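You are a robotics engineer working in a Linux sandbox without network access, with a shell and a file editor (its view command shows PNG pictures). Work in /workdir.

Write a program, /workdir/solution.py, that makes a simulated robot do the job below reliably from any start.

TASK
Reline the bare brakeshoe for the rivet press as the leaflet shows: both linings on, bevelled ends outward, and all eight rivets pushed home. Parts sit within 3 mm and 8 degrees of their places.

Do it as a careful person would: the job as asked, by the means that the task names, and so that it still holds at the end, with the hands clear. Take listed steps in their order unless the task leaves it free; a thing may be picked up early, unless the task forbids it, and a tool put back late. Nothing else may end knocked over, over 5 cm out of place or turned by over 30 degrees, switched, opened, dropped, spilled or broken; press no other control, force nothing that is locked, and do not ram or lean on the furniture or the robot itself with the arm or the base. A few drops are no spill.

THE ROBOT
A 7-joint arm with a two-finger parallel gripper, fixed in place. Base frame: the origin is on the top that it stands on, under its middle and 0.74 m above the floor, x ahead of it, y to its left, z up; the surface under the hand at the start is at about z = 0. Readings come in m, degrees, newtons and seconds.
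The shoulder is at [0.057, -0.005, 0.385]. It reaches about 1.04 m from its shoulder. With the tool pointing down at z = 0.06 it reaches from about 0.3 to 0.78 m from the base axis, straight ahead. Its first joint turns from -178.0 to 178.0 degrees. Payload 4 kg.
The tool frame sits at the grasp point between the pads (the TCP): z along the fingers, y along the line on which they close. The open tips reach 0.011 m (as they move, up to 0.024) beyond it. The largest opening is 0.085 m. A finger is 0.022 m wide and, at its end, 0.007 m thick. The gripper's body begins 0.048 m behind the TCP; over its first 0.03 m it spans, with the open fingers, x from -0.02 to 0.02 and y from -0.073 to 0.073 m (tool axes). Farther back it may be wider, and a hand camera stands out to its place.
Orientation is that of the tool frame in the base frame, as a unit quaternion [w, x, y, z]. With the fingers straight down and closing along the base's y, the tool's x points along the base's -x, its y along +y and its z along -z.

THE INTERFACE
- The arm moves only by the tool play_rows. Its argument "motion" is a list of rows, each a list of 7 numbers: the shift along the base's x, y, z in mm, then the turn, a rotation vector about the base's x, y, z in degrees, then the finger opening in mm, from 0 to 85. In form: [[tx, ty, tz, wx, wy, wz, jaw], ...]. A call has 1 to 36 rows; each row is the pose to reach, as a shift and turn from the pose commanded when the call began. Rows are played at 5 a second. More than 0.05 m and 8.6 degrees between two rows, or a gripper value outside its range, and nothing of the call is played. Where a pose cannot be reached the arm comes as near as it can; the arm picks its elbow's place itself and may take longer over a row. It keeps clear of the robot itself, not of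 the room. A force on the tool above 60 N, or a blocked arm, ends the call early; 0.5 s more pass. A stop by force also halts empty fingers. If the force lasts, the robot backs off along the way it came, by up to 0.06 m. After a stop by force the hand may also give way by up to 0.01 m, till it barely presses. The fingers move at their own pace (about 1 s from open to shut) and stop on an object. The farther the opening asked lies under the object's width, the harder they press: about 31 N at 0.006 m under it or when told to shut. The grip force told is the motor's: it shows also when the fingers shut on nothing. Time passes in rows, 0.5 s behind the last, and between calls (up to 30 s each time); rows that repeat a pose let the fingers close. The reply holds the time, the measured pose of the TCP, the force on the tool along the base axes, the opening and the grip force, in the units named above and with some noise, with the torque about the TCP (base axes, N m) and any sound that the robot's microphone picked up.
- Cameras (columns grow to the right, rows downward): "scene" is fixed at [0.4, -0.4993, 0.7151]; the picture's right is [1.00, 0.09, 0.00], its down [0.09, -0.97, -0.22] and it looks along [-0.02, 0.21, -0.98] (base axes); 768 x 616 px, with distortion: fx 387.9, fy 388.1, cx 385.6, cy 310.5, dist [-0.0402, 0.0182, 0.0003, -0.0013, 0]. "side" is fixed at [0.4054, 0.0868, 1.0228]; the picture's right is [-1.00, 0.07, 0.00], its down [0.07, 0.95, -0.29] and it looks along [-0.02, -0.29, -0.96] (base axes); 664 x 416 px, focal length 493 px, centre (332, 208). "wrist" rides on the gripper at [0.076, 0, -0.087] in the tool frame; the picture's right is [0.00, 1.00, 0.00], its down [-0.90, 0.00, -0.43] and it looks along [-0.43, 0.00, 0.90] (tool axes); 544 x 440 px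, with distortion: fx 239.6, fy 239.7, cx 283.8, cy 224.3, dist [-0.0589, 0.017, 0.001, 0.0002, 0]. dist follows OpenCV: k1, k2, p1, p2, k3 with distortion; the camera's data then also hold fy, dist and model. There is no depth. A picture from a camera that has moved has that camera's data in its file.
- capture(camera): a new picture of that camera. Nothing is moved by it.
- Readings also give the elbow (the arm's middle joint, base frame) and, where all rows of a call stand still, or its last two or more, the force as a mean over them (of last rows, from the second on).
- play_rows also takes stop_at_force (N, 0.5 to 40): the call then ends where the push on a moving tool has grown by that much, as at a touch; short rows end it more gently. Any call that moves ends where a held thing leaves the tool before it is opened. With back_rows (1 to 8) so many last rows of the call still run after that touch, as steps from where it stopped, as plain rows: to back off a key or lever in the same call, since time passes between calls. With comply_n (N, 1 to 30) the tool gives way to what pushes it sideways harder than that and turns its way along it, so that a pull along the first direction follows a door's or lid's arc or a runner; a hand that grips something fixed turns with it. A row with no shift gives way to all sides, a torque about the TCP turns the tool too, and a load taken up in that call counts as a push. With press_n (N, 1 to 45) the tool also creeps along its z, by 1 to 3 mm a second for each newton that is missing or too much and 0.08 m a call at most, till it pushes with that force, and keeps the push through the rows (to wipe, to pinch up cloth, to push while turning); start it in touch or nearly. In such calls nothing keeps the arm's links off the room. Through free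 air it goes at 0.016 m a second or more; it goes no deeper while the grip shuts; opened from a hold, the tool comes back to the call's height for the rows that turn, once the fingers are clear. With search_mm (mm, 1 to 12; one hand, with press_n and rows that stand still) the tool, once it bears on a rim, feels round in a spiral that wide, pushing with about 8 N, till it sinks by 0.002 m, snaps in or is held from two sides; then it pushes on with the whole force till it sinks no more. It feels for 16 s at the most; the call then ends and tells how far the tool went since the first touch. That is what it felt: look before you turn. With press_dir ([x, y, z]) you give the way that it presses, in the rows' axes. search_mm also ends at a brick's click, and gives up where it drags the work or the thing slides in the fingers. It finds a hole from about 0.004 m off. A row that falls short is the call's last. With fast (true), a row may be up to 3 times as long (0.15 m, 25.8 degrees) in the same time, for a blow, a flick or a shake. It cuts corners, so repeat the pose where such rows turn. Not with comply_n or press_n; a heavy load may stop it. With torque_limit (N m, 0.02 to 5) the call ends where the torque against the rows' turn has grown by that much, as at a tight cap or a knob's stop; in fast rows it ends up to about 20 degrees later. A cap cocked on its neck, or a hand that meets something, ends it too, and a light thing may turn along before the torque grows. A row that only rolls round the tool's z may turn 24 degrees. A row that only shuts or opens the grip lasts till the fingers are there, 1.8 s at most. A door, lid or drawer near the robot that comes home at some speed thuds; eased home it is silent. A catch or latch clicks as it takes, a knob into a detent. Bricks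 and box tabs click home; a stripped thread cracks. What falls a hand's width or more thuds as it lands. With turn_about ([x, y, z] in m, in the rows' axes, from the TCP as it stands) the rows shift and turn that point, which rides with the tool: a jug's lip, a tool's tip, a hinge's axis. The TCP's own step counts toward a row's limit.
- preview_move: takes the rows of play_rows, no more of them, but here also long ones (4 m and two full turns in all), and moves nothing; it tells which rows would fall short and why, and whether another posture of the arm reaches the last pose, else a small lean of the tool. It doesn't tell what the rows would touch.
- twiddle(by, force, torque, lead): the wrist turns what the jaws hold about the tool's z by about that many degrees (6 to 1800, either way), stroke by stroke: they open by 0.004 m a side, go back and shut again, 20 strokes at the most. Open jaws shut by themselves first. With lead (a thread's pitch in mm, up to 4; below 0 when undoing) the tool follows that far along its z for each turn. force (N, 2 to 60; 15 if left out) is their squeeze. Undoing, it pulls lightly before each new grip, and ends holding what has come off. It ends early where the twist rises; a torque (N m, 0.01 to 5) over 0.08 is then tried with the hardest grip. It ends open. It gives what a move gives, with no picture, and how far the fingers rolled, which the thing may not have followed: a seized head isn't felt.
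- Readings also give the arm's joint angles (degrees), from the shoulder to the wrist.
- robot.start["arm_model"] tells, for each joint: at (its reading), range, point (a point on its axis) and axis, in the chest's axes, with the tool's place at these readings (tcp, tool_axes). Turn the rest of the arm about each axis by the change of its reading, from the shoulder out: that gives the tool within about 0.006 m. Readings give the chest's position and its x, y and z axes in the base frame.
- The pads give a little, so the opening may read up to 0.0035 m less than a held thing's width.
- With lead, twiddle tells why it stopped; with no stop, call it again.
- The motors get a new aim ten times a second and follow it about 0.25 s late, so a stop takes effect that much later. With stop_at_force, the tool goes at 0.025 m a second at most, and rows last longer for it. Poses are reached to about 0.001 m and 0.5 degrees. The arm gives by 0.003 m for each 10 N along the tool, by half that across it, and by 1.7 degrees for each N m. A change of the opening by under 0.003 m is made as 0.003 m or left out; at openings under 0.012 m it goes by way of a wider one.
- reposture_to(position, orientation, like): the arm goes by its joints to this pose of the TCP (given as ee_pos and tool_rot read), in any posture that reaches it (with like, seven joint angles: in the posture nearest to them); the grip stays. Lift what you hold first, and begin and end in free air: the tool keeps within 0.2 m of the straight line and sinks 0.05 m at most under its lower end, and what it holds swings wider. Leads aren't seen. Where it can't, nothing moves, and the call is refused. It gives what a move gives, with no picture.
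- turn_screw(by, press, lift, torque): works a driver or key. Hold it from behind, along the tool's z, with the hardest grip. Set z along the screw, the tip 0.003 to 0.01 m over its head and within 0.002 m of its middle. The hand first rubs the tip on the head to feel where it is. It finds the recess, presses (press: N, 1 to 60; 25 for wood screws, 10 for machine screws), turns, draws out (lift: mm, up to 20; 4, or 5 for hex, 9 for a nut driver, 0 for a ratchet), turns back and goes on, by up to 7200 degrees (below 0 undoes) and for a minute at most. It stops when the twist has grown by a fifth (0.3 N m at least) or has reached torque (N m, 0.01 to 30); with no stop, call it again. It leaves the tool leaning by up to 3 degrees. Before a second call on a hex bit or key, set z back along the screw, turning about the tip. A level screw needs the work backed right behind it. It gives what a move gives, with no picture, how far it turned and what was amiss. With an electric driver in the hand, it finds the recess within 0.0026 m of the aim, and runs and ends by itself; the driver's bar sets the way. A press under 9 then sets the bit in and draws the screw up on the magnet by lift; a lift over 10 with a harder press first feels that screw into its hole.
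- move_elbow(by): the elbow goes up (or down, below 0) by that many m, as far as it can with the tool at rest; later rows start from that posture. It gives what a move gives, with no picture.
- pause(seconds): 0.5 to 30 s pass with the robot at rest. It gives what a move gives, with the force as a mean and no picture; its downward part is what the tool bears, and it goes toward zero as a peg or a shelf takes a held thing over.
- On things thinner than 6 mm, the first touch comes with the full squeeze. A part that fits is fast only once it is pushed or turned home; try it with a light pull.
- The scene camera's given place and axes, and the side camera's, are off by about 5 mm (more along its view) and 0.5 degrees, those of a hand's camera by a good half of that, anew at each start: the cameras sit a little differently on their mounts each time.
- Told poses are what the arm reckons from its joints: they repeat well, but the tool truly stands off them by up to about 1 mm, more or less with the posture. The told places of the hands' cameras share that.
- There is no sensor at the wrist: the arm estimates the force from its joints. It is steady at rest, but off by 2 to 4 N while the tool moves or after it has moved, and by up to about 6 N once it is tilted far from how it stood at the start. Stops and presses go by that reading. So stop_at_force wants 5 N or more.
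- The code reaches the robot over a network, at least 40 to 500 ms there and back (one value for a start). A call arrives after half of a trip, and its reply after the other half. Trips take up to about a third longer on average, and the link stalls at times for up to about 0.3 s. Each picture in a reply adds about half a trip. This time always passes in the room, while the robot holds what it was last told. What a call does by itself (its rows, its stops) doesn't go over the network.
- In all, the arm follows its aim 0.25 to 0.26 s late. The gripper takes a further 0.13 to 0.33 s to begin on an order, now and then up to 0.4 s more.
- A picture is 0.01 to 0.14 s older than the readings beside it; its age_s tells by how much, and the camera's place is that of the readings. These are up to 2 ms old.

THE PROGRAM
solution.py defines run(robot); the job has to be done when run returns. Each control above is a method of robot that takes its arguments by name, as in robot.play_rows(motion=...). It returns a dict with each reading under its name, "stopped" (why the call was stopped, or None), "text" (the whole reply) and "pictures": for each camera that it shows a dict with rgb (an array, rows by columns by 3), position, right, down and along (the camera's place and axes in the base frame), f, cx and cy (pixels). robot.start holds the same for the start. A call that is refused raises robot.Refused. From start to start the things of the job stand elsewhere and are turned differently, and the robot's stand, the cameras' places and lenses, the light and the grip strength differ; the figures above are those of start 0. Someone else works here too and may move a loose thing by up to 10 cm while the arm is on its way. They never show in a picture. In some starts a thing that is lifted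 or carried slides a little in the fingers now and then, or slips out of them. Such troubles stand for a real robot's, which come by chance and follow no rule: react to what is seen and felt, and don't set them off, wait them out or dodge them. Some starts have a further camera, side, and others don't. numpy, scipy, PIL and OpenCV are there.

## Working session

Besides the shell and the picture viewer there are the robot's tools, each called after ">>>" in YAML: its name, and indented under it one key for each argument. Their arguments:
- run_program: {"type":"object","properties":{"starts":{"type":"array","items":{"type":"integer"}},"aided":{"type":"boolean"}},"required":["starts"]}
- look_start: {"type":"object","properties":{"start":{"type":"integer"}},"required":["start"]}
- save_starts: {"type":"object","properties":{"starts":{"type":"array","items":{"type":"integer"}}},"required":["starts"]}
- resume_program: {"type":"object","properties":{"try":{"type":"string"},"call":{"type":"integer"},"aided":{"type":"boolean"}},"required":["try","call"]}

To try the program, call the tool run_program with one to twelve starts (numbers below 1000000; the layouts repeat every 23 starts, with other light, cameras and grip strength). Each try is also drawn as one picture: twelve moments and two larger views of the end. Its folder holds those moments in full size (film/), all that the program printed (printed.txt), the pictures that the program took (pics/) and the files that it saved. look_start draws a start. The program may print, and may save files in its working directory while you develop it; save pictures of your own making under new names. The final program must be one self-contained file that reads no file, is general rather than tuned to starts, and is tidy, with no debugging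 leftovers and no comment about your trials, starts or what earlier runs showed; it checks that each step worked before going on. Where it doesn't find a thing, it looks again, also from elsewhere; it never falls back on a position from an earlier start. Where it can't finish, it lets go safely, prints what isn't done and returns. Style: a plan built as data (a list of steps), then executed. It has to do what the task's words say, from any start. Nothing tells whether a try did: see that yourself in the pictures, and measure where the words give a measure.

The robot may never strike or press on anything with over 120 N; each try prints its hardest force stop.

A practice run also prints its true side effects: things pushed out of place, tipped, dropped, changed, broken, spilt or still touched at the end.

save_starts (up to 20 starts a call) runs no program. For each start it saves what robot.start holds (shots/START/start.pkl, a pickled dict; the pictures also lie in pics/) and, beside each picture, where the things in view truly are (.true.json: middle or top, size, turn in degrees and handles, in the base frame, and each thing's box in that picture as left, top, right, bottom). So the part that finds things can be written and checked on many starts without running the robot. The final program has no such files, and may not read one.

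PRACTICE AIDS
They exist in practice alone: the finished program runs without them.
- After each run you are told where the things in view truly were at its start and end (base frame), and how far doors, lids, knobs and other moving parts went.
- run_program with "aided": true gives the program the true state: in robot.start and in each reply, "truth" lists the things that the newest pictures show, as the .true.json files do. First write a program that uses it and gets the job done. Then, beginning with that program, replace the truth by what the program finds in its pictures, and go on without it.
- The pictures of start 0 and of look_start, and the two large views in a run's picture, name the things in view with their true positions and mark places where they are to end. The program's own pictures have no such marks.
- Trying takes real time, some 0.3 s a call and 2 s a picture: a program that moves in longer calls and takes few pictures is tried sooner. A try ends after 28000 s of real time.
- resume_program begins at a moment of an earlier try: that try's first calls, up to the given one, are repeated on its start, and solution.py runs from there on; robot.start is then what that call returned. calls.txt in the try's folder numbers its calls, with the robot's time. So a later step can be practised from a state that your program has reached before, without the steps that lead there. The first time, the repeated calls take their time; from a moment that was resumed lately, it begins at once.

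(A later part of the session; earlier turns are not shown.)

View /workdir/view/m_scene0.png

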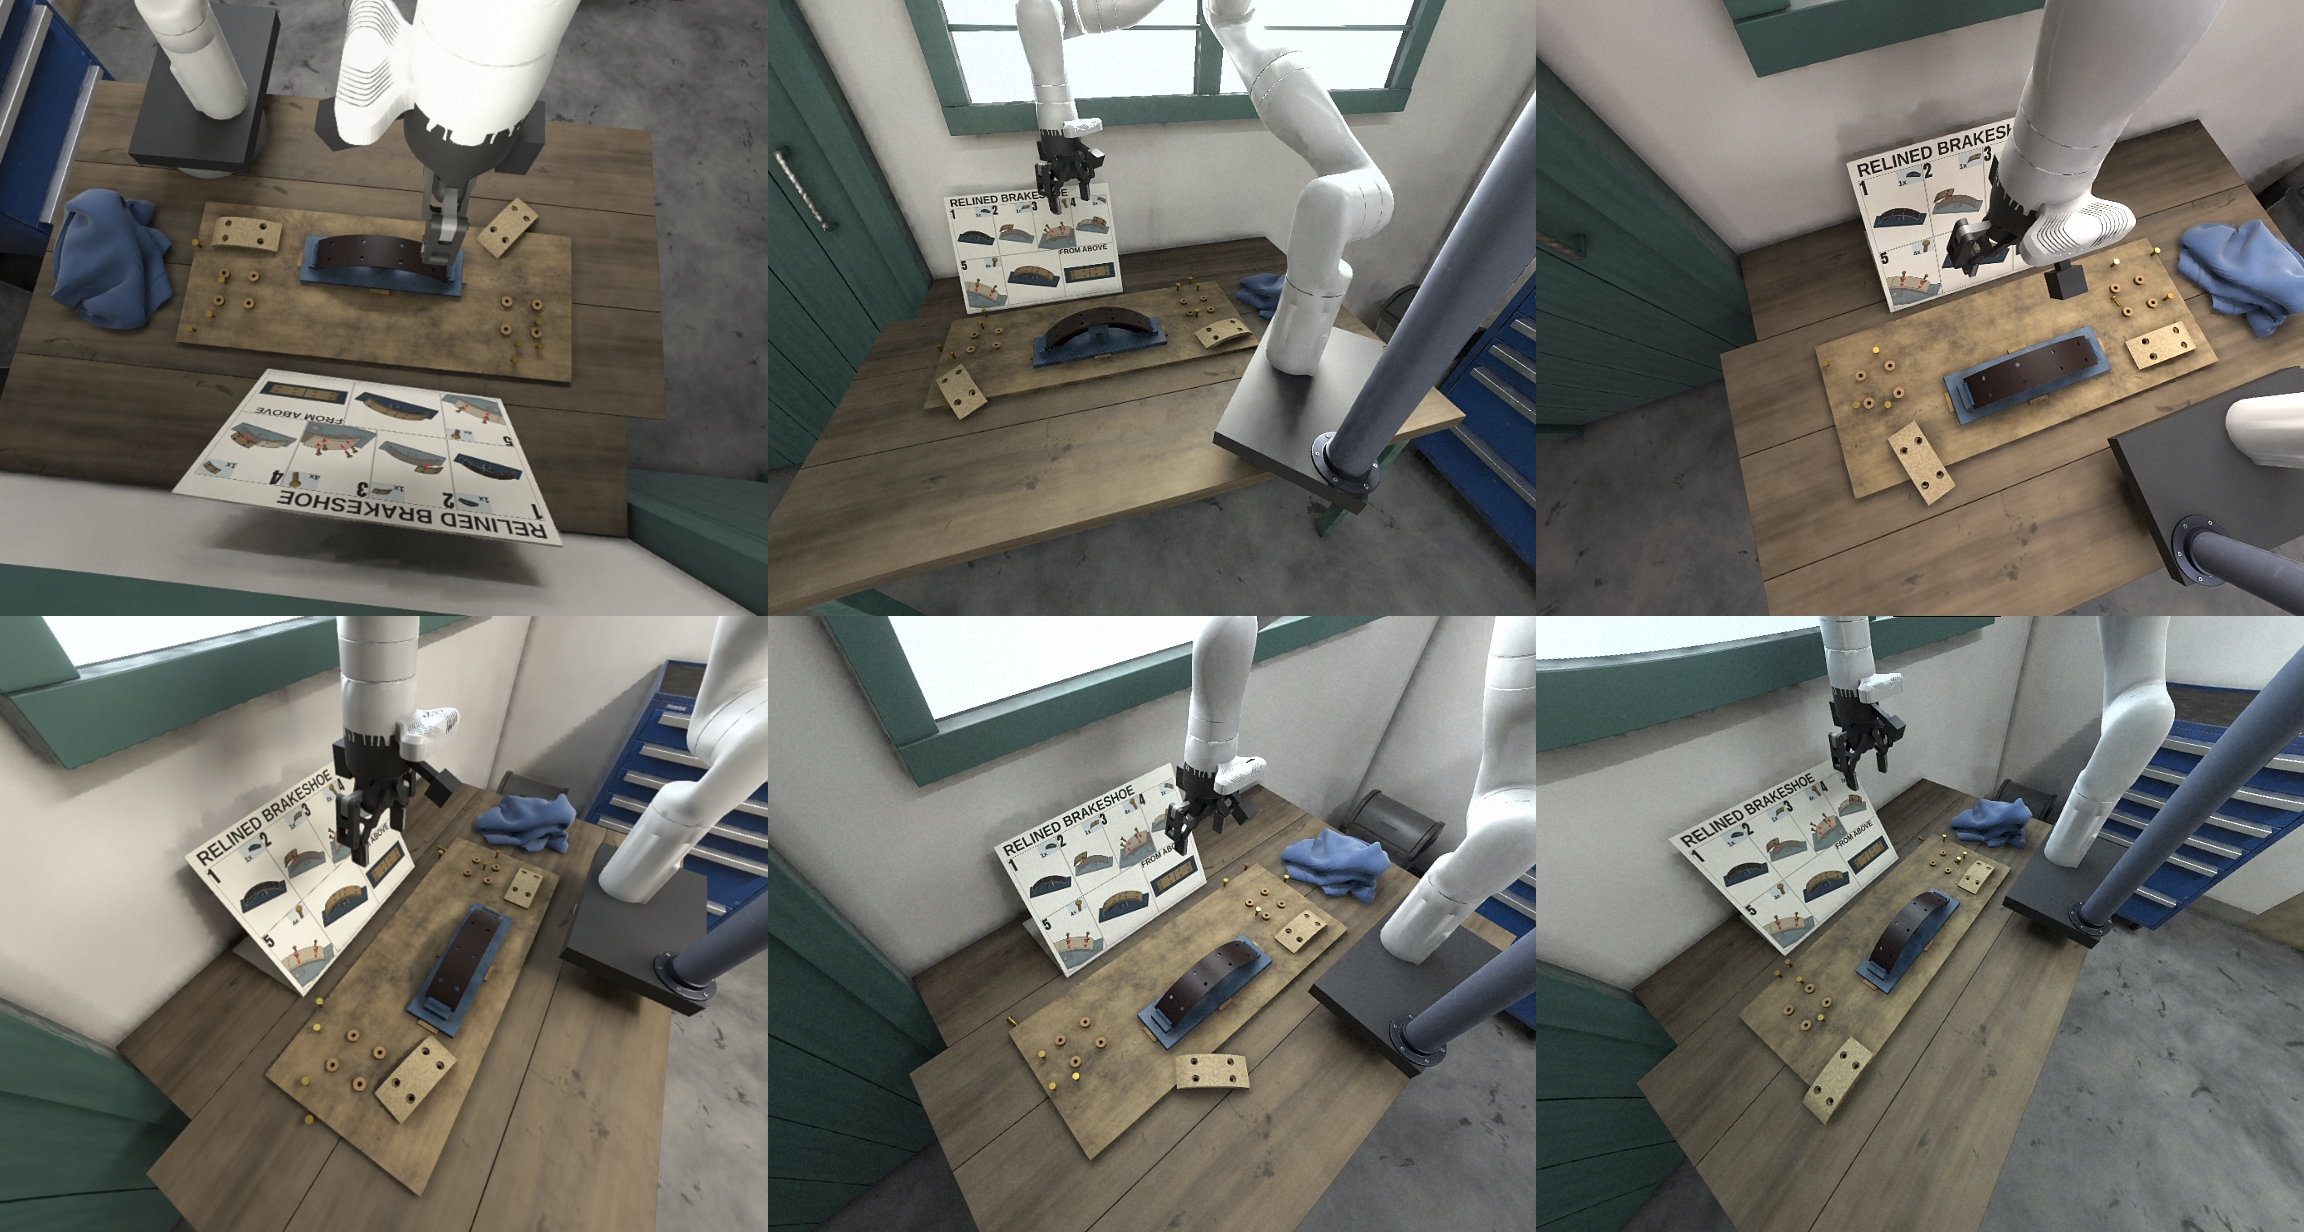

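View /workdir/view/leaf.png

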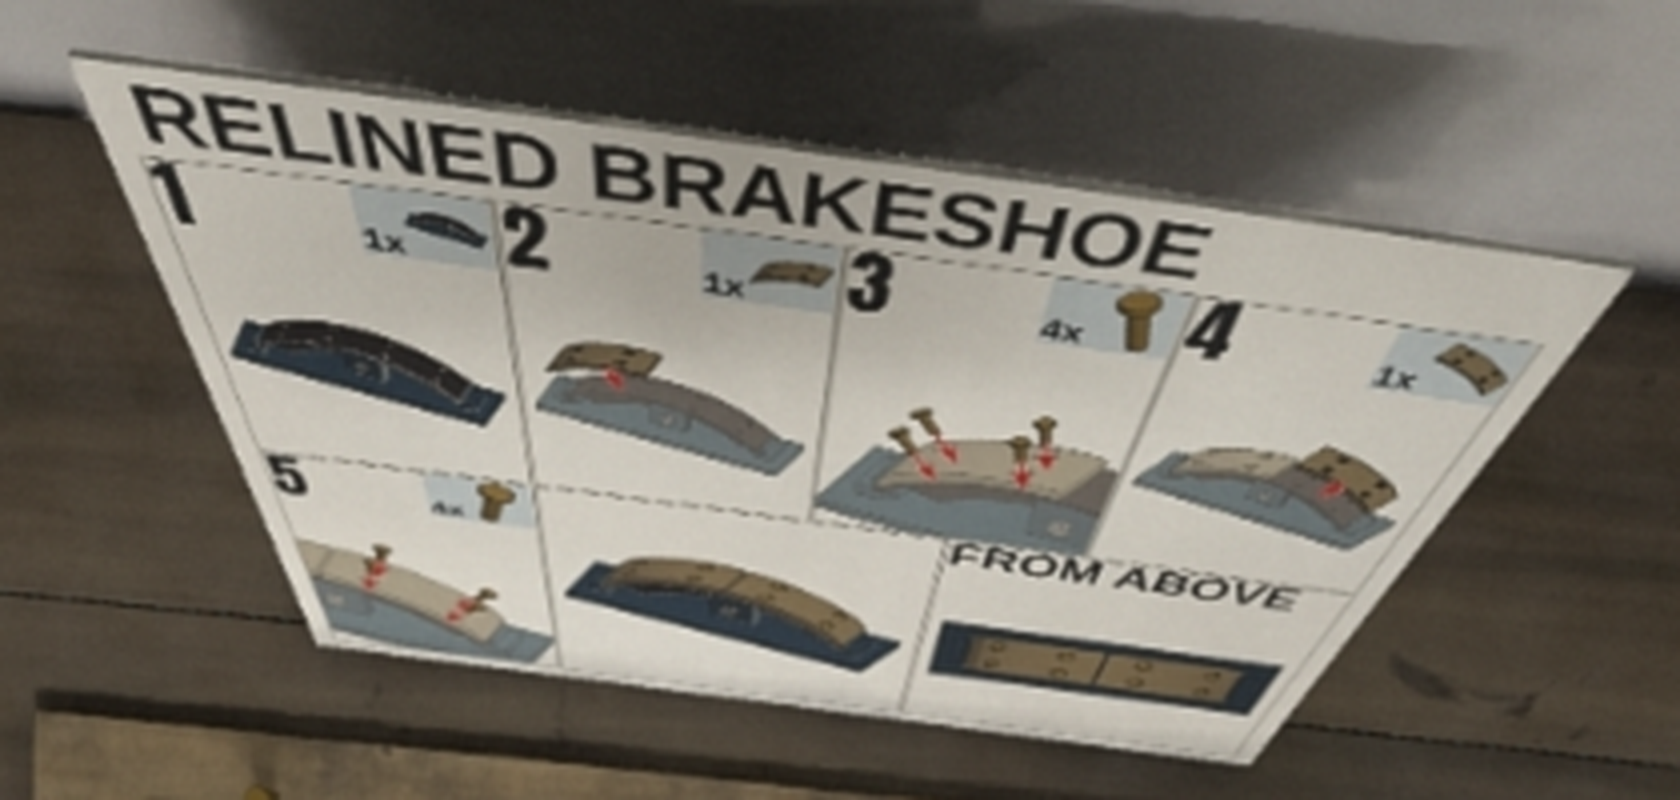

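```bash
cd /workdir; cat > dev/dump.py <<'E'
import pickle,json,numpy as np,glob
for i in range(23):
    s=pickle.load(open(f'shots/{i}/start.pkl','rb'))
    th={}
    for f in glob.glob(f'shots/{i}/pics/*.true.json'):
        for t in json.load(open(f))['things']:
            if 'size' in t: th[(t['name'],tuple(t['centre']))]=t
            else: print('   nosize',t)
    sh=[t for t in th.values() if 'shoe' in t['name']][0]
    a=np.radians(sh['yaw']);R=np.array([[np.cos(a),np.sin(a)],[-np.sin(a),np.cos(a)]])
    loc=lambda p:(R@(np.array(p[:2])-sh['centre'][:2])*1000).round().astype(int).tolist()
    print('==',i,sh['centre'][:2],sh['yaw'],'robot',loc([0,0]),list(s['pictures']), 'leaf',[loc(t['centre']) for t in th.values() if 'leaf' in t['name']])
    print('    L',[(*loc(t['centre']),int((t['yaw']-sh['yaw']+180)%360-180),t['tilt']) for t in th.values() if t['name']=='brake lining'],
     'R',sorted([(*loc(t['centre']),*([int(t['centre'][2]*1000)] if t['centre'][2]!=.024 else [])) for t in th.values() if 'rivet' in t['name']]), 'rmax',round(max(np.hypot(t['centre'][0]-.06,t['centre'][1]) for t in th.values() if 'rivet' in t['name']),3),'rmin',round(min(np.hypot(t['centre'][0]-.06,t['centre'][1]) for t in th.values()),3))
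E
python3 dev/dump.py; pip list 2>/dev/null
```

```text
== 0 [0.38, -0.265] 180.0 robot [380, -265] ['scene', 'wrist', 'side'] leaf [[-22, 312]]
    L [(-234, -106, 51, 6), (264, -35, 0, 0)] R [(-294, 123), (-290, 79), (-256, 123), (-250, 152), (287, 62), (297, 127), (327, 156), (350, -5)] rmax 0.726 rmin 0.237
== 1 [0.456, 0.081] -135.0 robot [380, -265] ['scene', 'wrist', 'side'] leaf [[-120, 304]]
    L [(-294, -71, 120, 9), (288, -48, 10, 0)] R [(-367, 77, 12), (-325, 31), (-277, 124), (-275, 170), (237, 156), (249, 33), (281, 179), (291, 142)] rmax 0.765 rmin 0.181
== 2 [0.265, 0.28] -90.0 robot [280, -265] ['scene', 'wrist', 'side'] leaf [[9, 294]]
    L [(-235, -80, 104, 6), (264, -35, 0, 0)] R [(-344, 137), (-312, 48), (-259, 30), (-250, 130), (225, 72, 17), (255, 144), (321, 44), (347, 139)] rmax 0.712 rmin 0.171
== 3 [0.265, 0.28] -90.0 robot [280, -265] ['scene', 'wrist', 'side'] leaf [[-13, 317]]
    L [(-233, -24, -14, 0), (264, -35, 0, 0)] R [(-369, 78, 12), (-333, 113), (-260, 151), (-222, 177), (265, 185, 12), (273, 69), (300, 193, 5), (333, 59)] rmax 0.708 rmin 0.171
== 4 [0.265, 0.33] -90.0 robot [330, -265] ['scene', 'wrist', 'side'] leaf [[1, 311]]
    L [(-113, -126, 141, 6), (264, -35, 0, 0)] R [(-345, 30), (-343, 195, 5), (-331, 90), (-305, 18), (223, 64), (232, 176), (325, 187, 12), (369, 93, 12)] rmax 0.783 rmin 0.182
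== 5 [0.265, 0.38] -90.0 robot [380, -265] ['scene', 'wrist', 'side'] leaf [[-1, 305]]
    L [(-320, -71, -179, 4), (264, -35, 0, 0)] R [(-264, 26), (-253, 172), (-235, 122), (-223, 175), (280, 38), (311, 35), (322, 195, 5), (344, 127)] rmax 0.737 rmin 0.206
== 6 [0.265, 0.28] -90.0 robot [280, -265] ['scene', 'wrist', 'side'] leaf []
    L [(-325, -109, 1, 6), (264, -35, 0, 0)] R [(-343, 102), (-327, 41), (-288, 8), (-242, 188, 12), (278, 99), (293, 135), (331, 63), (342, 158)] rmax 0.695 rmin 0.171
== 7 [0.265, 0.28] -90.0 robot [280, -265] ['scene', 'wrist', 'side'] leaf []
    L [(-346, -46, -44, 8), (264, -35, 0, 0)] R [(-321, 81), (-310, 119), (-266, 149), (-255, 66), (242, 128), (345, 109), (359, -3), (374, 64, 5)] rmax 0.673 rmin 0.171
== 8 [0.265, 0.33] -90.0 robot [330, -265] ['scene', 'wrist', 'side'] leaf []
    L [(-296, -52, 120, 0), (232, -29, -177, 0)] R [(-350, 40), (-339, 86), (-333, 178), (-289, 136), (263, 122), (311, 189, 12), (332, 54), (346, 98)] rmax 0.766 rmin 0.201
== 9 [0.265, 0.33] -90.0 robot [330, -265] ['scene', 'wrist', 'side'] leaf [[-23, 308]]
    L [(-281, -108, -19, 13), (264, -35, 0, 0)] R [(-367, 116, 12), (-341, 51), (-281, 32), (-240, 164), (267, 125), (308, 93), (317, 159), (334, 62)] rmax 0.767 rmin 0.182
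== 10 [0.265, 0.33] -90.0 robot [330, -265] ['scene', 'wrist', 'side'] leaf []
    L [(-353, -30, 57, 12), (270, -55, -175, 0)] R [(-359, 159), (-305, 152), (-261, 153), (-228, 148), (236, 171), (258, 10), (366, 67, 12), (370, 100, 12)] rmax 0.779 rmin 0.162
== 11 [0.385, 0.011] -135.0 robot [280, -264] ['scene', 'wrist', 'side'] leaf []
    L [(-343, -100, -121, 6), (250, -49, 7, 0)] R [(-338, 126), (-308, 81), (-276, 59), (-260, 187, 12), (226, 173), (312, 100), (327, 168), (369, -8, 12)] rmax 0.673 rmin 0.173
== 12 [0.265, 0.28] -90.0 robot [280, -265] ['scene', 'wrist', 'side'] leaf [[-13, 302]]
    L [(-281, -112, -153, 6), (264, -35, 0, 0)] R [(-371, 92, 5), (-323, 7), (-323, 69), (-322, 114), (241, 140), (259, 70), (337, 139), (350, 66)] rmax 0.716 rmin 0.171
== 13 [0.385, 0.011] -135.0 robot [280, -264] ['scene', 'wrist', 'side'] leaf []
    L [(-277, -93, 89, 6), (243, -36, -174, 0)] R [(-336, 50), (-327, 20), (-260, 151), (-226, 151), (246, 174), (318, 134), (337, 98), (340, 63)] rmax 0.635 rmin 0.186
== 14 [0.265, 0.33] -90.0 robot [330, -265] ['scene', 'wrist', 'side'] leaf []
    L [(-238, -121, 99, 6), (264, -35, 0, 0)] R [(-347, 79), (-346, 11), (-319, 170), (-305, 124), (237, 152), (260, 185, 12), (313, 142), (324, 84)] rmax 0.75 rmin 0.182
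== 15 [0.265, 0.28] -90.0 robot [280, -265] ['scene', 'wrist', 'side'] leaf [[-31, 315]]
    L [(-222, -69, -77, 6), (264, -35, 0, 0)] R [(-295, 186, 12), (-276, 141), (-256, 61), (-235, 123), (247, 114), (293, 161), (321, 93), (356, 100)] rmax 0.695 rmin 0.171
== 16 [0.215, 0.43] -90.0 robot [430, -215] ['scene', 'wrist', 'side'] leaf []
    L [(-283, -82, -108, 6), (264, -35, 0, 0)] R [(-316, 185, 12), (-281, 16), (-263, 92), (-250, 18), (262, 115), (310, 54), (326, 162), (365, 91, 12)] rmax 0.82 rmin 0.205
   nosize {'name': 'blue shorts', 'centre': [0.296, -0.124, 0.033], 'corners': [[0.174, -0.089, 0.001], [0.321, -0.245, 0.001], [0.43, -0.139, 0.007], [0.357, -0.006, 0.01]], 'top_z': 0.123, 'own_corners': [[0.287, -0.176, 0.001], [0.404, -0.171, 0.001], [0.418, -0.063, 0.003], [0.269, -0.036, 0.003]], 'lies_open': 0.18, 'neck': [0.374, -0.107, 0.001], 'box': [-5, -10, 136, 138]}
   nosize {'name': 'blue shorts', 'centre': [0.296, -0.124, 0.033], 'corners': [[0.174, -0.089, 0.001], [0.321, -0.245, 0.001], [0.43, -0.139, 0.007], [0.357, -0.006, 0.01]], 'top_z': 0.123, 'own_corners': [[0.287, -0.176, 0.001], [0.404, -0.171, 0.001], [0.418, -0.063, 0.003], [0.269, -0.036, 0.003]], 'lies_open': 0.18, 'neck': [0.374, -0.107, 0.001], 'box': [429, 161, 544, 219]}
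   nosize {'name': 'blue shorts', 'centre': [0.296, -0.124, 0.033], 'corners': [[0.174, -0.089, 0.001], [0.321, -0.245, 0.001], [0.43, -0.139, 0.007], [0.357, -0.006, 0.01]], 'top_z': 0.123, 'own_corners': [[0.287, -0.176, 0.001], [0.404, -0.171, 0.001], [0.418, -0.063, 0.003], [0.269, -0.036, 0.003]], 'lies_open': 0.18, 'neck': [0.374, -0.107, 0.001], 'box': [313, 323, 431, 409]}
== 17 [0.265, 0.38] -90.0 robot [380, -265] ['scene', 'wrist', 'side'] leaf [[-82, 296]]
    L [(-296, -73, -94, 6), (264, -35, 0, 0)] R [(-337, 88), (-334, 128), (-252, 151), (-222, 50), (224, 130), (281, 186, 12), (284, 126), (315, 63)] rmax 0.788 rmin 0.206
== 18 [0.385, 0.011] -135.0 robot [280, -264] ['scene', 'wrist', 'side'] leaf [[18, 310]]
    L [(-349, -57, 20, 6), (264, -35, 0, 0)] R [(-357, 74), (-348, 134), (-316, 190, 12), (-271, 176), (230, 114), (324, 45), (350, 145), (356, -18)] rmax 0.69 rmin 0.189
== 19 [0.265, 0.28] -90.0 robot [280, -265] ['scene', 'wrist', 'side'] leaf [[0, 315]]
    L [(-334, -10, 127, 0), (264, -35, 0, 0)] R [(-347, 142), (-242, 63), (-238, 31), (-230, 193, 5), (237, 124), (279, 81), (279, 168), (293, 131)] rmax 0.717 rmin 0.171
== 20 [0.265, 0.33] -90.0 robot [330, -265] ['scene', 'wrist', 'side'] leaf [[38, 294]]
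    L [(-282, -101, 55, 6), (264, -35, 0, 0)] R [(-346, 124), (-324, 91), (-305, 57), (-227, 15), (246, 155), (295, 13), (321, 179), (372, 90, 5)] rmax 0.752 rmin 0.182
== 21 [0.265, 0.28] -90.0 robot [280, -265] ['scene', 'wrist', 'side'] leaf []
    L [(-256, -98, 141, 6), (264, -35, 0, 0)] R [(-320, 50), (-291, 142), (-255, 37), (-234, 171), (227, 119), (307, 159), (318, 77), (364, 136, 12)] rmax 0.668 rmin 0.171Traceback (most recent call last):
  File "/workdir/dev/dump.py", line 9, in <module>
    sh=[t for t in th.values() if 'shoe' in t['name']][0]
       ~~~~~~~~~~~~~~~~~~~~~~~~~~~~~~~~~~~~~~~~~~~~~~~^^^
IndexError: list index out of range
```

>>> look_start:
  start: 3

```text
t: 0.0
ee_pos: [0.4234, 0.338, 0.276]
tool_rot: [0.0, 0.001, 1.0, 0.0]
force: [0.0, 0.0, 0.0]
moment: [0.0, 0.0, 0.0]
finger_gap: 0.0851
gripper_force: 0.0
joint angles: [37.2, 32.5, -8.8, 87.4, 5.4, 60.4, 132.6]
elbow: [0.2431, 0.1318, 0.7399]
chest position: [0.0001, -0.0, 0.3846]
chest axes: [[1.0, 0.0, 0.0], [0.0, 1.0, 0.0], [0.0, 0.0, 1.0]]
pictures: runs/003_start3/pics/000_scene.png, runs/003_start3/pics/000_wrist.png, runs/003_start3/pics/000_side.png
```

```bash
cd /workdir; cat shots/22/pics/*.true.json | head -c 3000; python3 -c "
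from PIL import Image
import pickle
print(pickle.load(open('shots/22/start.pkl','rb'))['text'])
M=Image.new('RGB',(768+544+664,616*2))
for r,i in enumerate([22,17]):
  x=0
  for c in ['scene','wrist','side']:
    im=Image.open(f'shots/{i}/pics/000_{c}.png'); M.paste(im,(x,r*616)); x+=im.size[0]
M.save('view/a.png')
ims=[Image.open(f'shots/{i}/pics/000_wrist.png').resize((363,293)) for i in range(23)]
w,h=ims[0].size
M=Image.new('RGB',(w*6,h*4))
for k,im in enumerate(ims): M.paste(im,((k%6)*w,(k//6)*h))
M.save('view/b.png')
"; python3 -c "
import pkgutil
print([m.name for m in pkgutil.iter_modules() if 'site-packages' in str(m.module_finder)])
import cv2,scipy,numpy; print(cv2.__version__,scipy.__version__,numpy.__version__)"; which gcc g++ cc
```

```text
{"time_s": 0.0, "things": [{"name": "brake lining", "centre": [0.561, 0.284, 0.021], "size": [0.131, 0.056, 0.021], "yaw": 69.0, "tilt": 2, "foot_top_z": [0.008, 0.034], "box": [326, 237, 353, 263]}, {"name": "lining rivet", "centre": [0.639, 0.076, 0.024], "size": [0.012, 0.012, 0.023], "yaw": 58.0, "tilt": 0, "foot_top_z": [0.012, 0.035]}, {"name": "lining rivet", "centre": [0.737, 0.155, 0.024], "size": [0.012, 0.012, 0.023], "yaw": -116.0, "tilt": 0, "foot_top_z": [0.012, 0.035]}, {"name": "lining rivet", "centre": [0.708, 0.142, 0.024], "size": [0.012, 0.012, 0.023], "yaw": -73.0, "tilt": 0, "foot_top_z": [0.012, 0.035]}, {"name": "lining rivet", "centre": [0.634, 0.155, 0.024], "size": [0.012, 0.012, 0.023], "yaw": 91.0, "tilt": 0, "foot_top_z": [0.012, 0.035]}, {"name": "brake lining", "centre": [0.174, -0.152, 0.023], "size": [0.131, 0.056, 0.021], "yaw": -135.0, "tilt": 0, "foot_top_z": [0.012, 0.033], "box": [299, 385, 336, 443]}, {"name": "lining rivet", "centre": [0.268, -0.247, 0.024], "size": [0.012, 0.012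, 0.023], "yaw": -124.0, "tilt": 0, "foot_top_z": [0.012, 0.035], "box": [377, 409, 383, 419]}, {"name": "lining rivet", "centre": [0.279, -0.281, 0.024], "size": [0.012, 0.012, 0.023], "yaw": 175.0, "tilt": 0, "foot_top_z": [0.012, 0.035], "box": [391, 417, 398, 426]}, {"name": "lining rivet", "centre": [0.135, -0.254, 0.012], "size": [0.012, 0.012, 0.023], "yaw": -154.0, "tilt": 0, "foot_top_z": [0.0, 0.023], "box": [329, 456, 335, 465]}, {"name": "lining rivet", "centre": [0.174, -0.259, 0.024], "size": [0.012, 0.012, 0.023], "yaw": -70.0, "tilt": 0, "foot_top_z": [0.012, 0.035], "box": [346, 442, 352, 451]}]}{"time_s": 0.0, "things": [{"name": "brake lining", "centre": [0.561, 0.284, 0.021], "size": [0.131, 0.056, 0.021], "yaw": 69.0, "tilt": 2, "foot_top_z": [0.008, 0.034], "box": [166, 167, 234, 199]}, {"name": "lining rivet", "centre": [0.639, 0.076, 0.024], "size": [0.012, 0.012, 0.023], "yaw": 58.0, "tilt": 0, "foot_top_z": [0.012, 0.035]}, {"name": "lining rivet", "centre": [0.737, 0.155, 0.024], "size": [0.012, 0.012, 0.023], "yaw": -116.0, "tilt": 0, "foot_top_z": [0.012, 0.035], "box": [269, 129, 274, 139]}, {"name": "lining rivet", "centre": [0.708, 0.142, 0.024], "size": [0.012, 0.012, 0.023], "yaw": -73.0, "tilt": 0, "foot_top_z": [0.012, 0.035], "box": [273, 136, 279, 146]}, {"name": "lining rivet", "centre": [0.634, 0.155, 0.024], "size": [0.012, 0.012, 0.023], "yaw": 91.0, "tilt": 0, "foot_top_z": [0.012, 0.035], "box": [264, 154, 269, 165]}, {"name": "brake lining", "centre": [0.174, -0.152, 0.023], "size": [0.131, 0.056, 0.021], "yaw": -135.0, "tilt": 0, "foot_top_z": [0.012, 0.033], "box": [389, 305, 480, 379]}, {"name": "lining rivet", "centre": [0.268, -0.247, 0.024], "size": [0.012, 0.012, 0.023], "yaw": -124.0, "tilt": 0, "foot_top_z": [0.012, 0.035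], "box": [484, 284, 492, 298]}, {"name": "lining rivet", "centre": [0.279, -0.281, 0.024], "size": [0.012, 0.012, 0.023], "yaw": 175.0, "tilt": 0, "foot_top_z"t: 0.0
ee_pos: [0.3893, 0.3788, 0.2994]
tool_rot: [0.0, 0.0, 1.0, 0.0]
force: [0.0, 0.0, 0.0]
moment: [0.0, 0.0, 0.0]
finger_gap: 0.0852
gripper_force: 0.0
joint angles: [48.7, 31.3, -0.2, 84.2, 0.1, 64.5, 131.1]
elbow: [0.208, 0.1609, 0.7439]
chest position: [0.0, 0.0001, 0.3849]
chest axes: [[1.0, -0.0002, 0.0], [0.0002, 1.0, 0.0], [0.0, 0.0, 1.0]]
['OpenGL', 'PIL', 'absl', 'etils', 'fsspec', 'glfw', 'importlib_resources', 'mujoco', 'numpy', 'scipy', 'typing_extensions', 'zipp']
4.12.0 1.16.1 2.3.5which: no gcc in (/usr/local/sbin:/usr/local/bin:/usr/sbin:/usr/bin:/sbin:/bin)
which: no g++ in (/usr/local/sbin:/usr/local/bin:/usr/sbin:/usr/bin:/sbin:/bin)
which: no cc in (/usr/local/sbin:/usr/local/bin:/usr/sbin:/usr/bin:/sbin:/bin)
```

View /workdir/view/a.png

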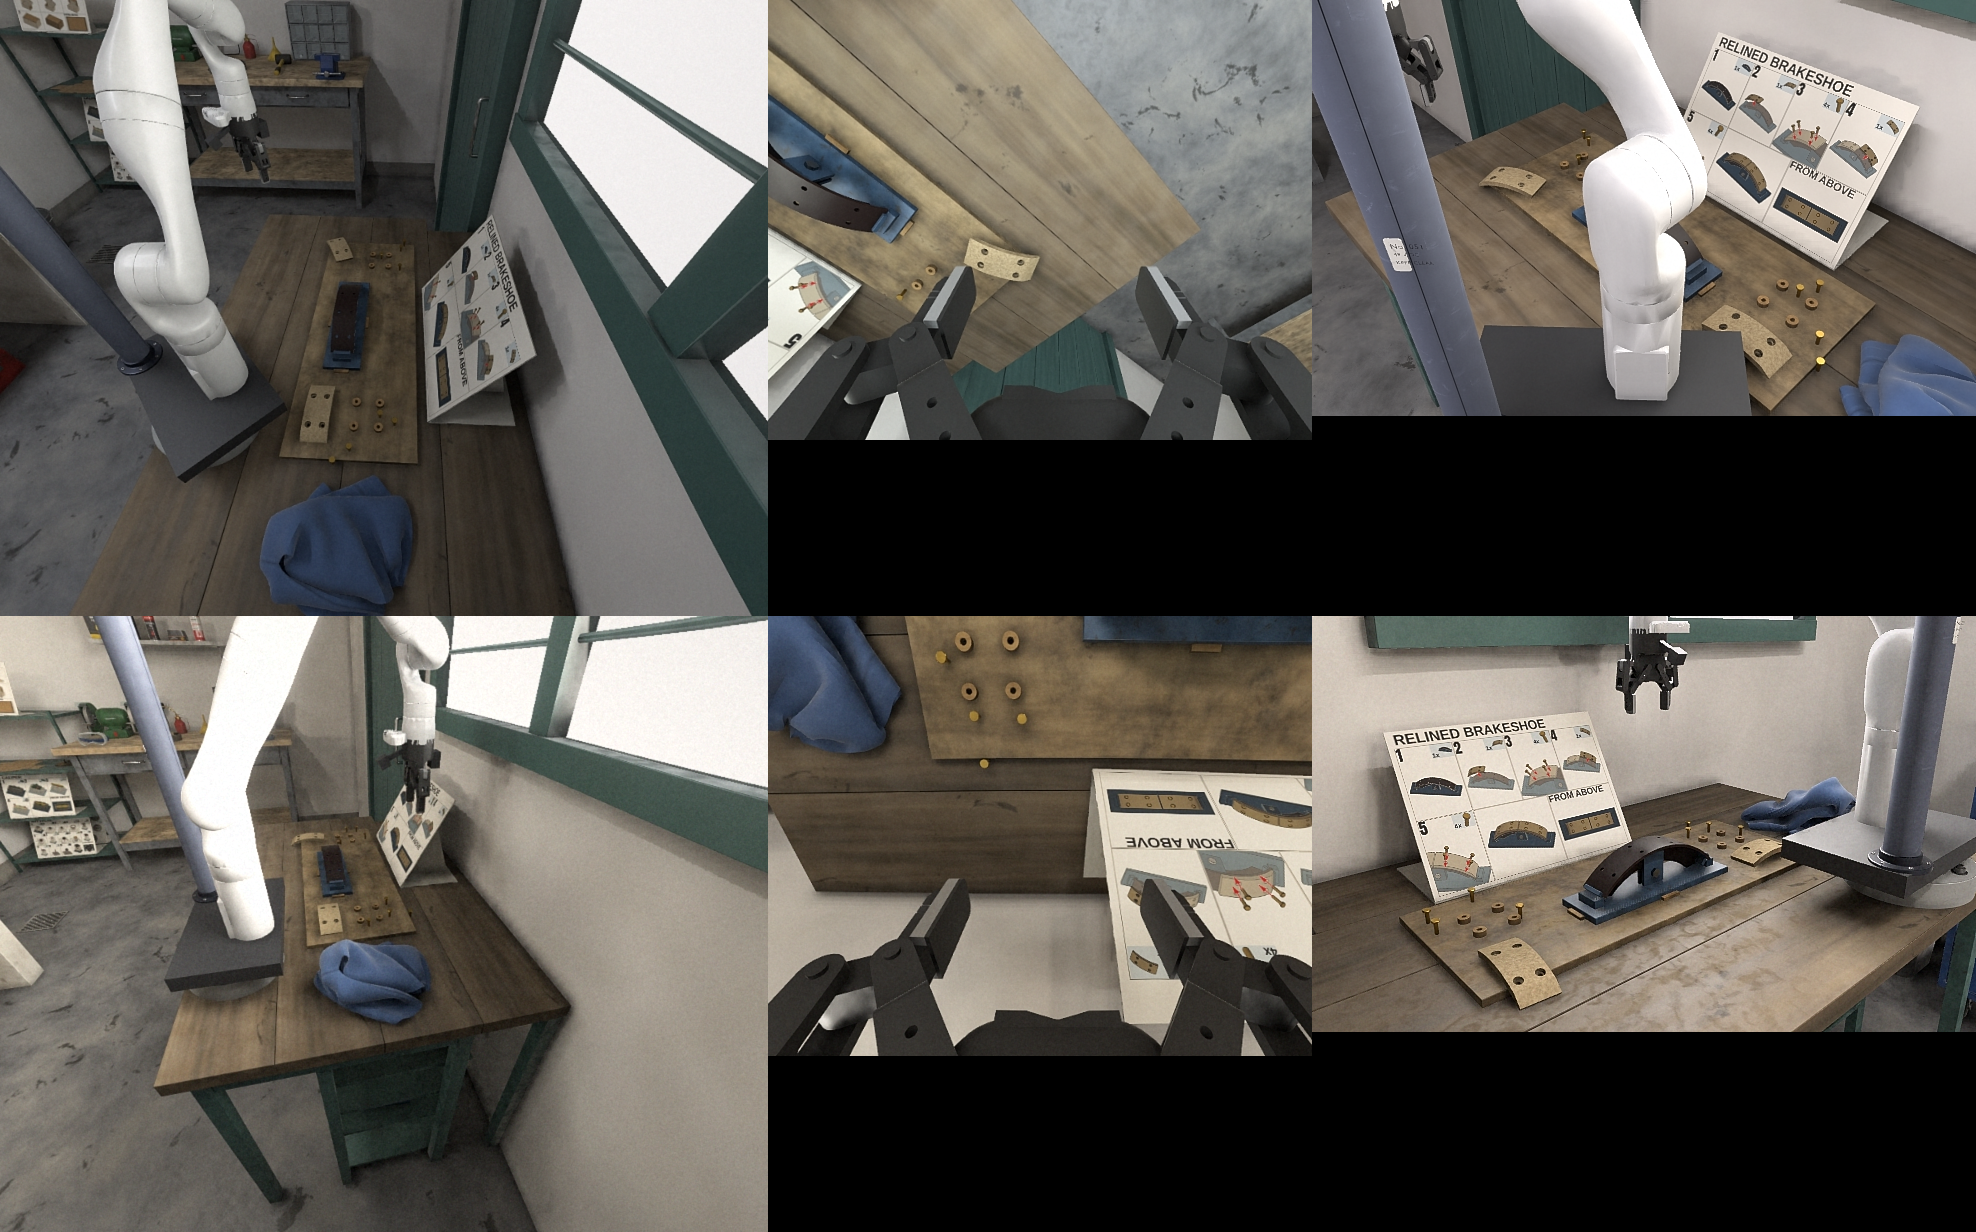

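View /workdir/view/b.png

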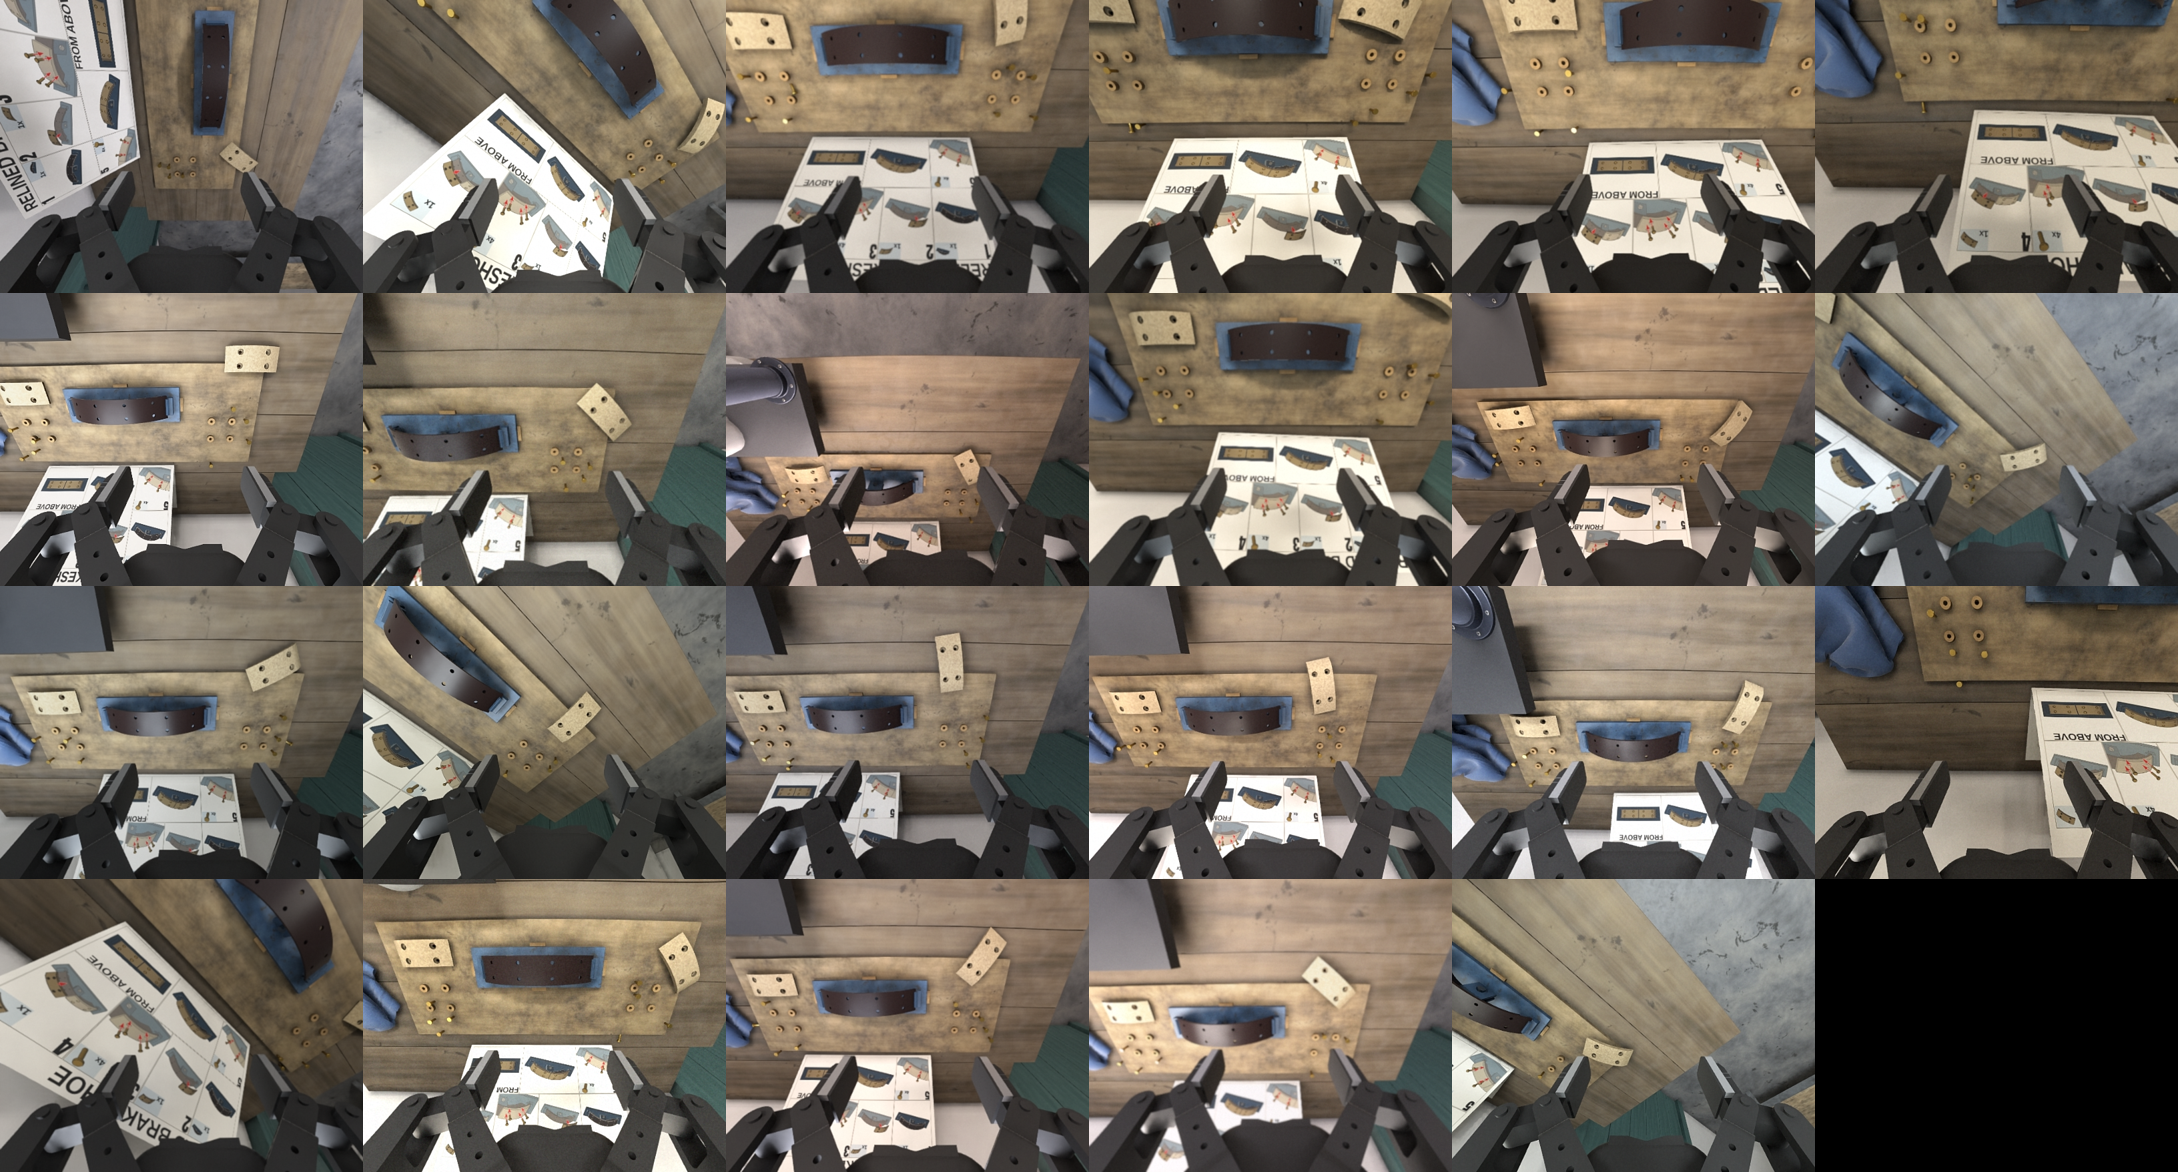

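```bash
cd /workdir; cat > dev/xlib.py <<'E'
import numpy as np, cv2, pickle, time
from scipy.spatial.transform import Rotation as Rot
np.set_printoptions(precision=4, suppress=True, linewidth=160)
def q2R(q): return Rot.from_quat([q[1],q[2],q[3],q[0]]).as_matrix()
def rv(v): return Rot.from_rotvec(np.radians(np.array(v,float))).as_matrix()
def unit(v): v=np.array(v,float); return v/np.linalg.norm(v)
def frame(z,x):
    z=unit(z); x=np.array(x,float); x=unit(x-z*(x@z)); return np.c_[x,np.cross(z,x),z]
class Arm:
    def __init__(s,robot):
        s.r=robot; s.last=robot.start; s.p=np.array(s.last['ee_pos']); s.R=q2R(s.last['tool_rot']); s.jaw=min(85.,s.last['finger_gap']*1000); s.shots=[]
        if s.last['gripper_force']>5: s.jaw=0.
    def sync(s):
        s.p=np.array(s.last['ee_pos']); s.R=q2R(s.last['tool_rot'])
    def rows(s,p,R,jaw,step=0.035,ang=7.5,hold=0):
        d=np.array(p)-s.p; w=np.degrees(Rot.from_matrix(R@s.R.T).as_rotvec())
        n=int(max(1,np.ceil(np.linalg.norm(d)/step),np.ceil(np.linalg.norm(w)/ang)))
        r=[[*(d*1000*k/n),*(w*k/n),jaw] for k in range(1,n+1)]
        return [[float(a) for a in x] for x in r+[r[-1]]*hold]
    def go(s,p=None,R=None,jaw=None,step=0.035,ang=7.5,hold=0,tag=None,**kw):
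        p=s.p if p is None else np.array(p,float); R=s.R if R is None else R; jaw=s.jaw if jaw is None else jaw
        rows=s.rows(p,R,jaw,step,ang,hold)
        s.last=s.r.play_rows(motion=rows,**kw); s.p=p; s.R=R; s.jaw=jaw
        e=np.array(s.last['ee_pos'])-p; ea=np.degrees(Rot.from_matrix(q2R(s.last['tool_rot'])@R.T).as_rotvec())
        if tag or s.last['stopped'] or np.linalg.norm(e)>0.002: print(tag,'t',s.last['t'],'p',s.last['ee_pos'],'err',(e*1000).round(1),ea.round(2),'F',s.last['force'],'gap',s.last['finger_gap'],s.last['gripper_force'],'|',s.last['stopped'], s.extra())
        if s.last['stopped'] or 'press_n' in kw or 'comply_n' in kw: s.sync()
        return s.last
    def extra(s):
        known=('t:','ee_pos','tool_rot','force:','moment','finger_gap','gripper_force','joint angles','elbow','chest')
        return [l for l in s.last['text'].split('\n') if not l.startswith(known)]
    def shot(s,tag='',cam='wrist'):
        r=s.r.capture(camera=cam); r['tag']=tag; s.shots.append(r); return r
    def save(s,name='shots.pkl'):
        pickle.dump(s.shots,open(name,'wb'))
    def look(s,target,dist,camdir,tilt,tag=''):
        # camera on side camdir (horizontal) of target; tilt = angle of the sight line from vertical
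        h=unit([camdir[0],camdir[1],0]); a=np.radians(tilt-25.5)
        R=frame(-np.cos(a)*np.array([0,0,1.])-np.sin(a)*h,h)
        al=R@np.array([-.43,0,.903]); c=np.array(target)-al*dist
        s.go(c-R@np.array([.076,0,-.087]),R,hold=1); return s.shot(tag)
def things(r,name): return [t for t in r['truth'] if name in t['name']]
E
cat > dev/e1.py <<'E'
def run(robot):
    A=Arm(robot); print(type(robot.start['truth'])); print(robot.start['truth'])
    A.shots.append(robot.start)
    S=np.array([.265,.28,.08])
    r=A.go(A.p+[-.05,0,0],tag='a'); print(r['text']); print(list(r), list(r['pictures']))
    print(robot.preview_move(motion=A.rows([.23,.016,.03],frame([0,0,-1],[0,1,0]),85,step=1,ang=200))['text'])
    print(robot.preview_move(motion=A.rows([.42,.72,.03],frame([0,0,-1],[0,-1,0]),85,step=.1,ang=200)))
    try:
        A.look(S,.22,[-1,0],5,'shoe')
        r=A.look(S+[0,.07,0],.15,[-1,0],10,'shoe'); print(r['text'], r['truth'])
        A.look(S+[0,-.06,0],.15,[-1,0],10,'shoe')
        A.look(S,.19,[-1,0],50,'shoe')
        A.look(S,.22,[-1,0],25,'shoe')
        A.look(S+[0,.05,0],.19,[0,-1],15,'shoe')
        A.look(S,.22,[-1,0],25,'shoe')
        A.look(S+[0,.07,0],.16,[0,1],40,'shoe')
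        L=np.array([.185,.515,.025])
        A.look(L,.25,[-1,0],10,'lin')
        A.look(L,.14,[-1,0],15,'lin')
        A.look(L,.14,[.24,-1],10,'lin')
        A.look(L,.15,[.24,-1],45,'lin')
        A.look([.33,.56,.02],.2,[-1,-1],10,'riv')
        A.look([.33,.56,.02],.145,[-1,-1],30,'riv')
        A.go(A.p+[0,0,.12])
        A.look([.35,0,.02],.25,[-1,0],10,'riv')
        A.look([.337,.055,.02],.14,[-1,0],25,'riv')
        A.look([.337,.055,.02],.15,[0,-1],25,'riv')
        A.look([.23,.016,.025],.18,[1,-1],50,'lin')
        A.look([.23,.016,.025],.14,[1,0],50,'lin')
        A.look([.23,.016,.035],.14,[1,0],65,'lin')
        A.go(A.p+[0.05,0,.15])
        A.go([.33,.1,.2],frame([0,0,-1],[0,-1,0]))
        for j in (60,40,25,12,0):
            A.go(jaw=j,tag='jaw'); A.shot('jaw%d'%j)
        A.shot('s','scene')
    finally: A.save()
E
cat dev/xlib.py dev/e1.py > solution.py
```

```text
(no output)
```

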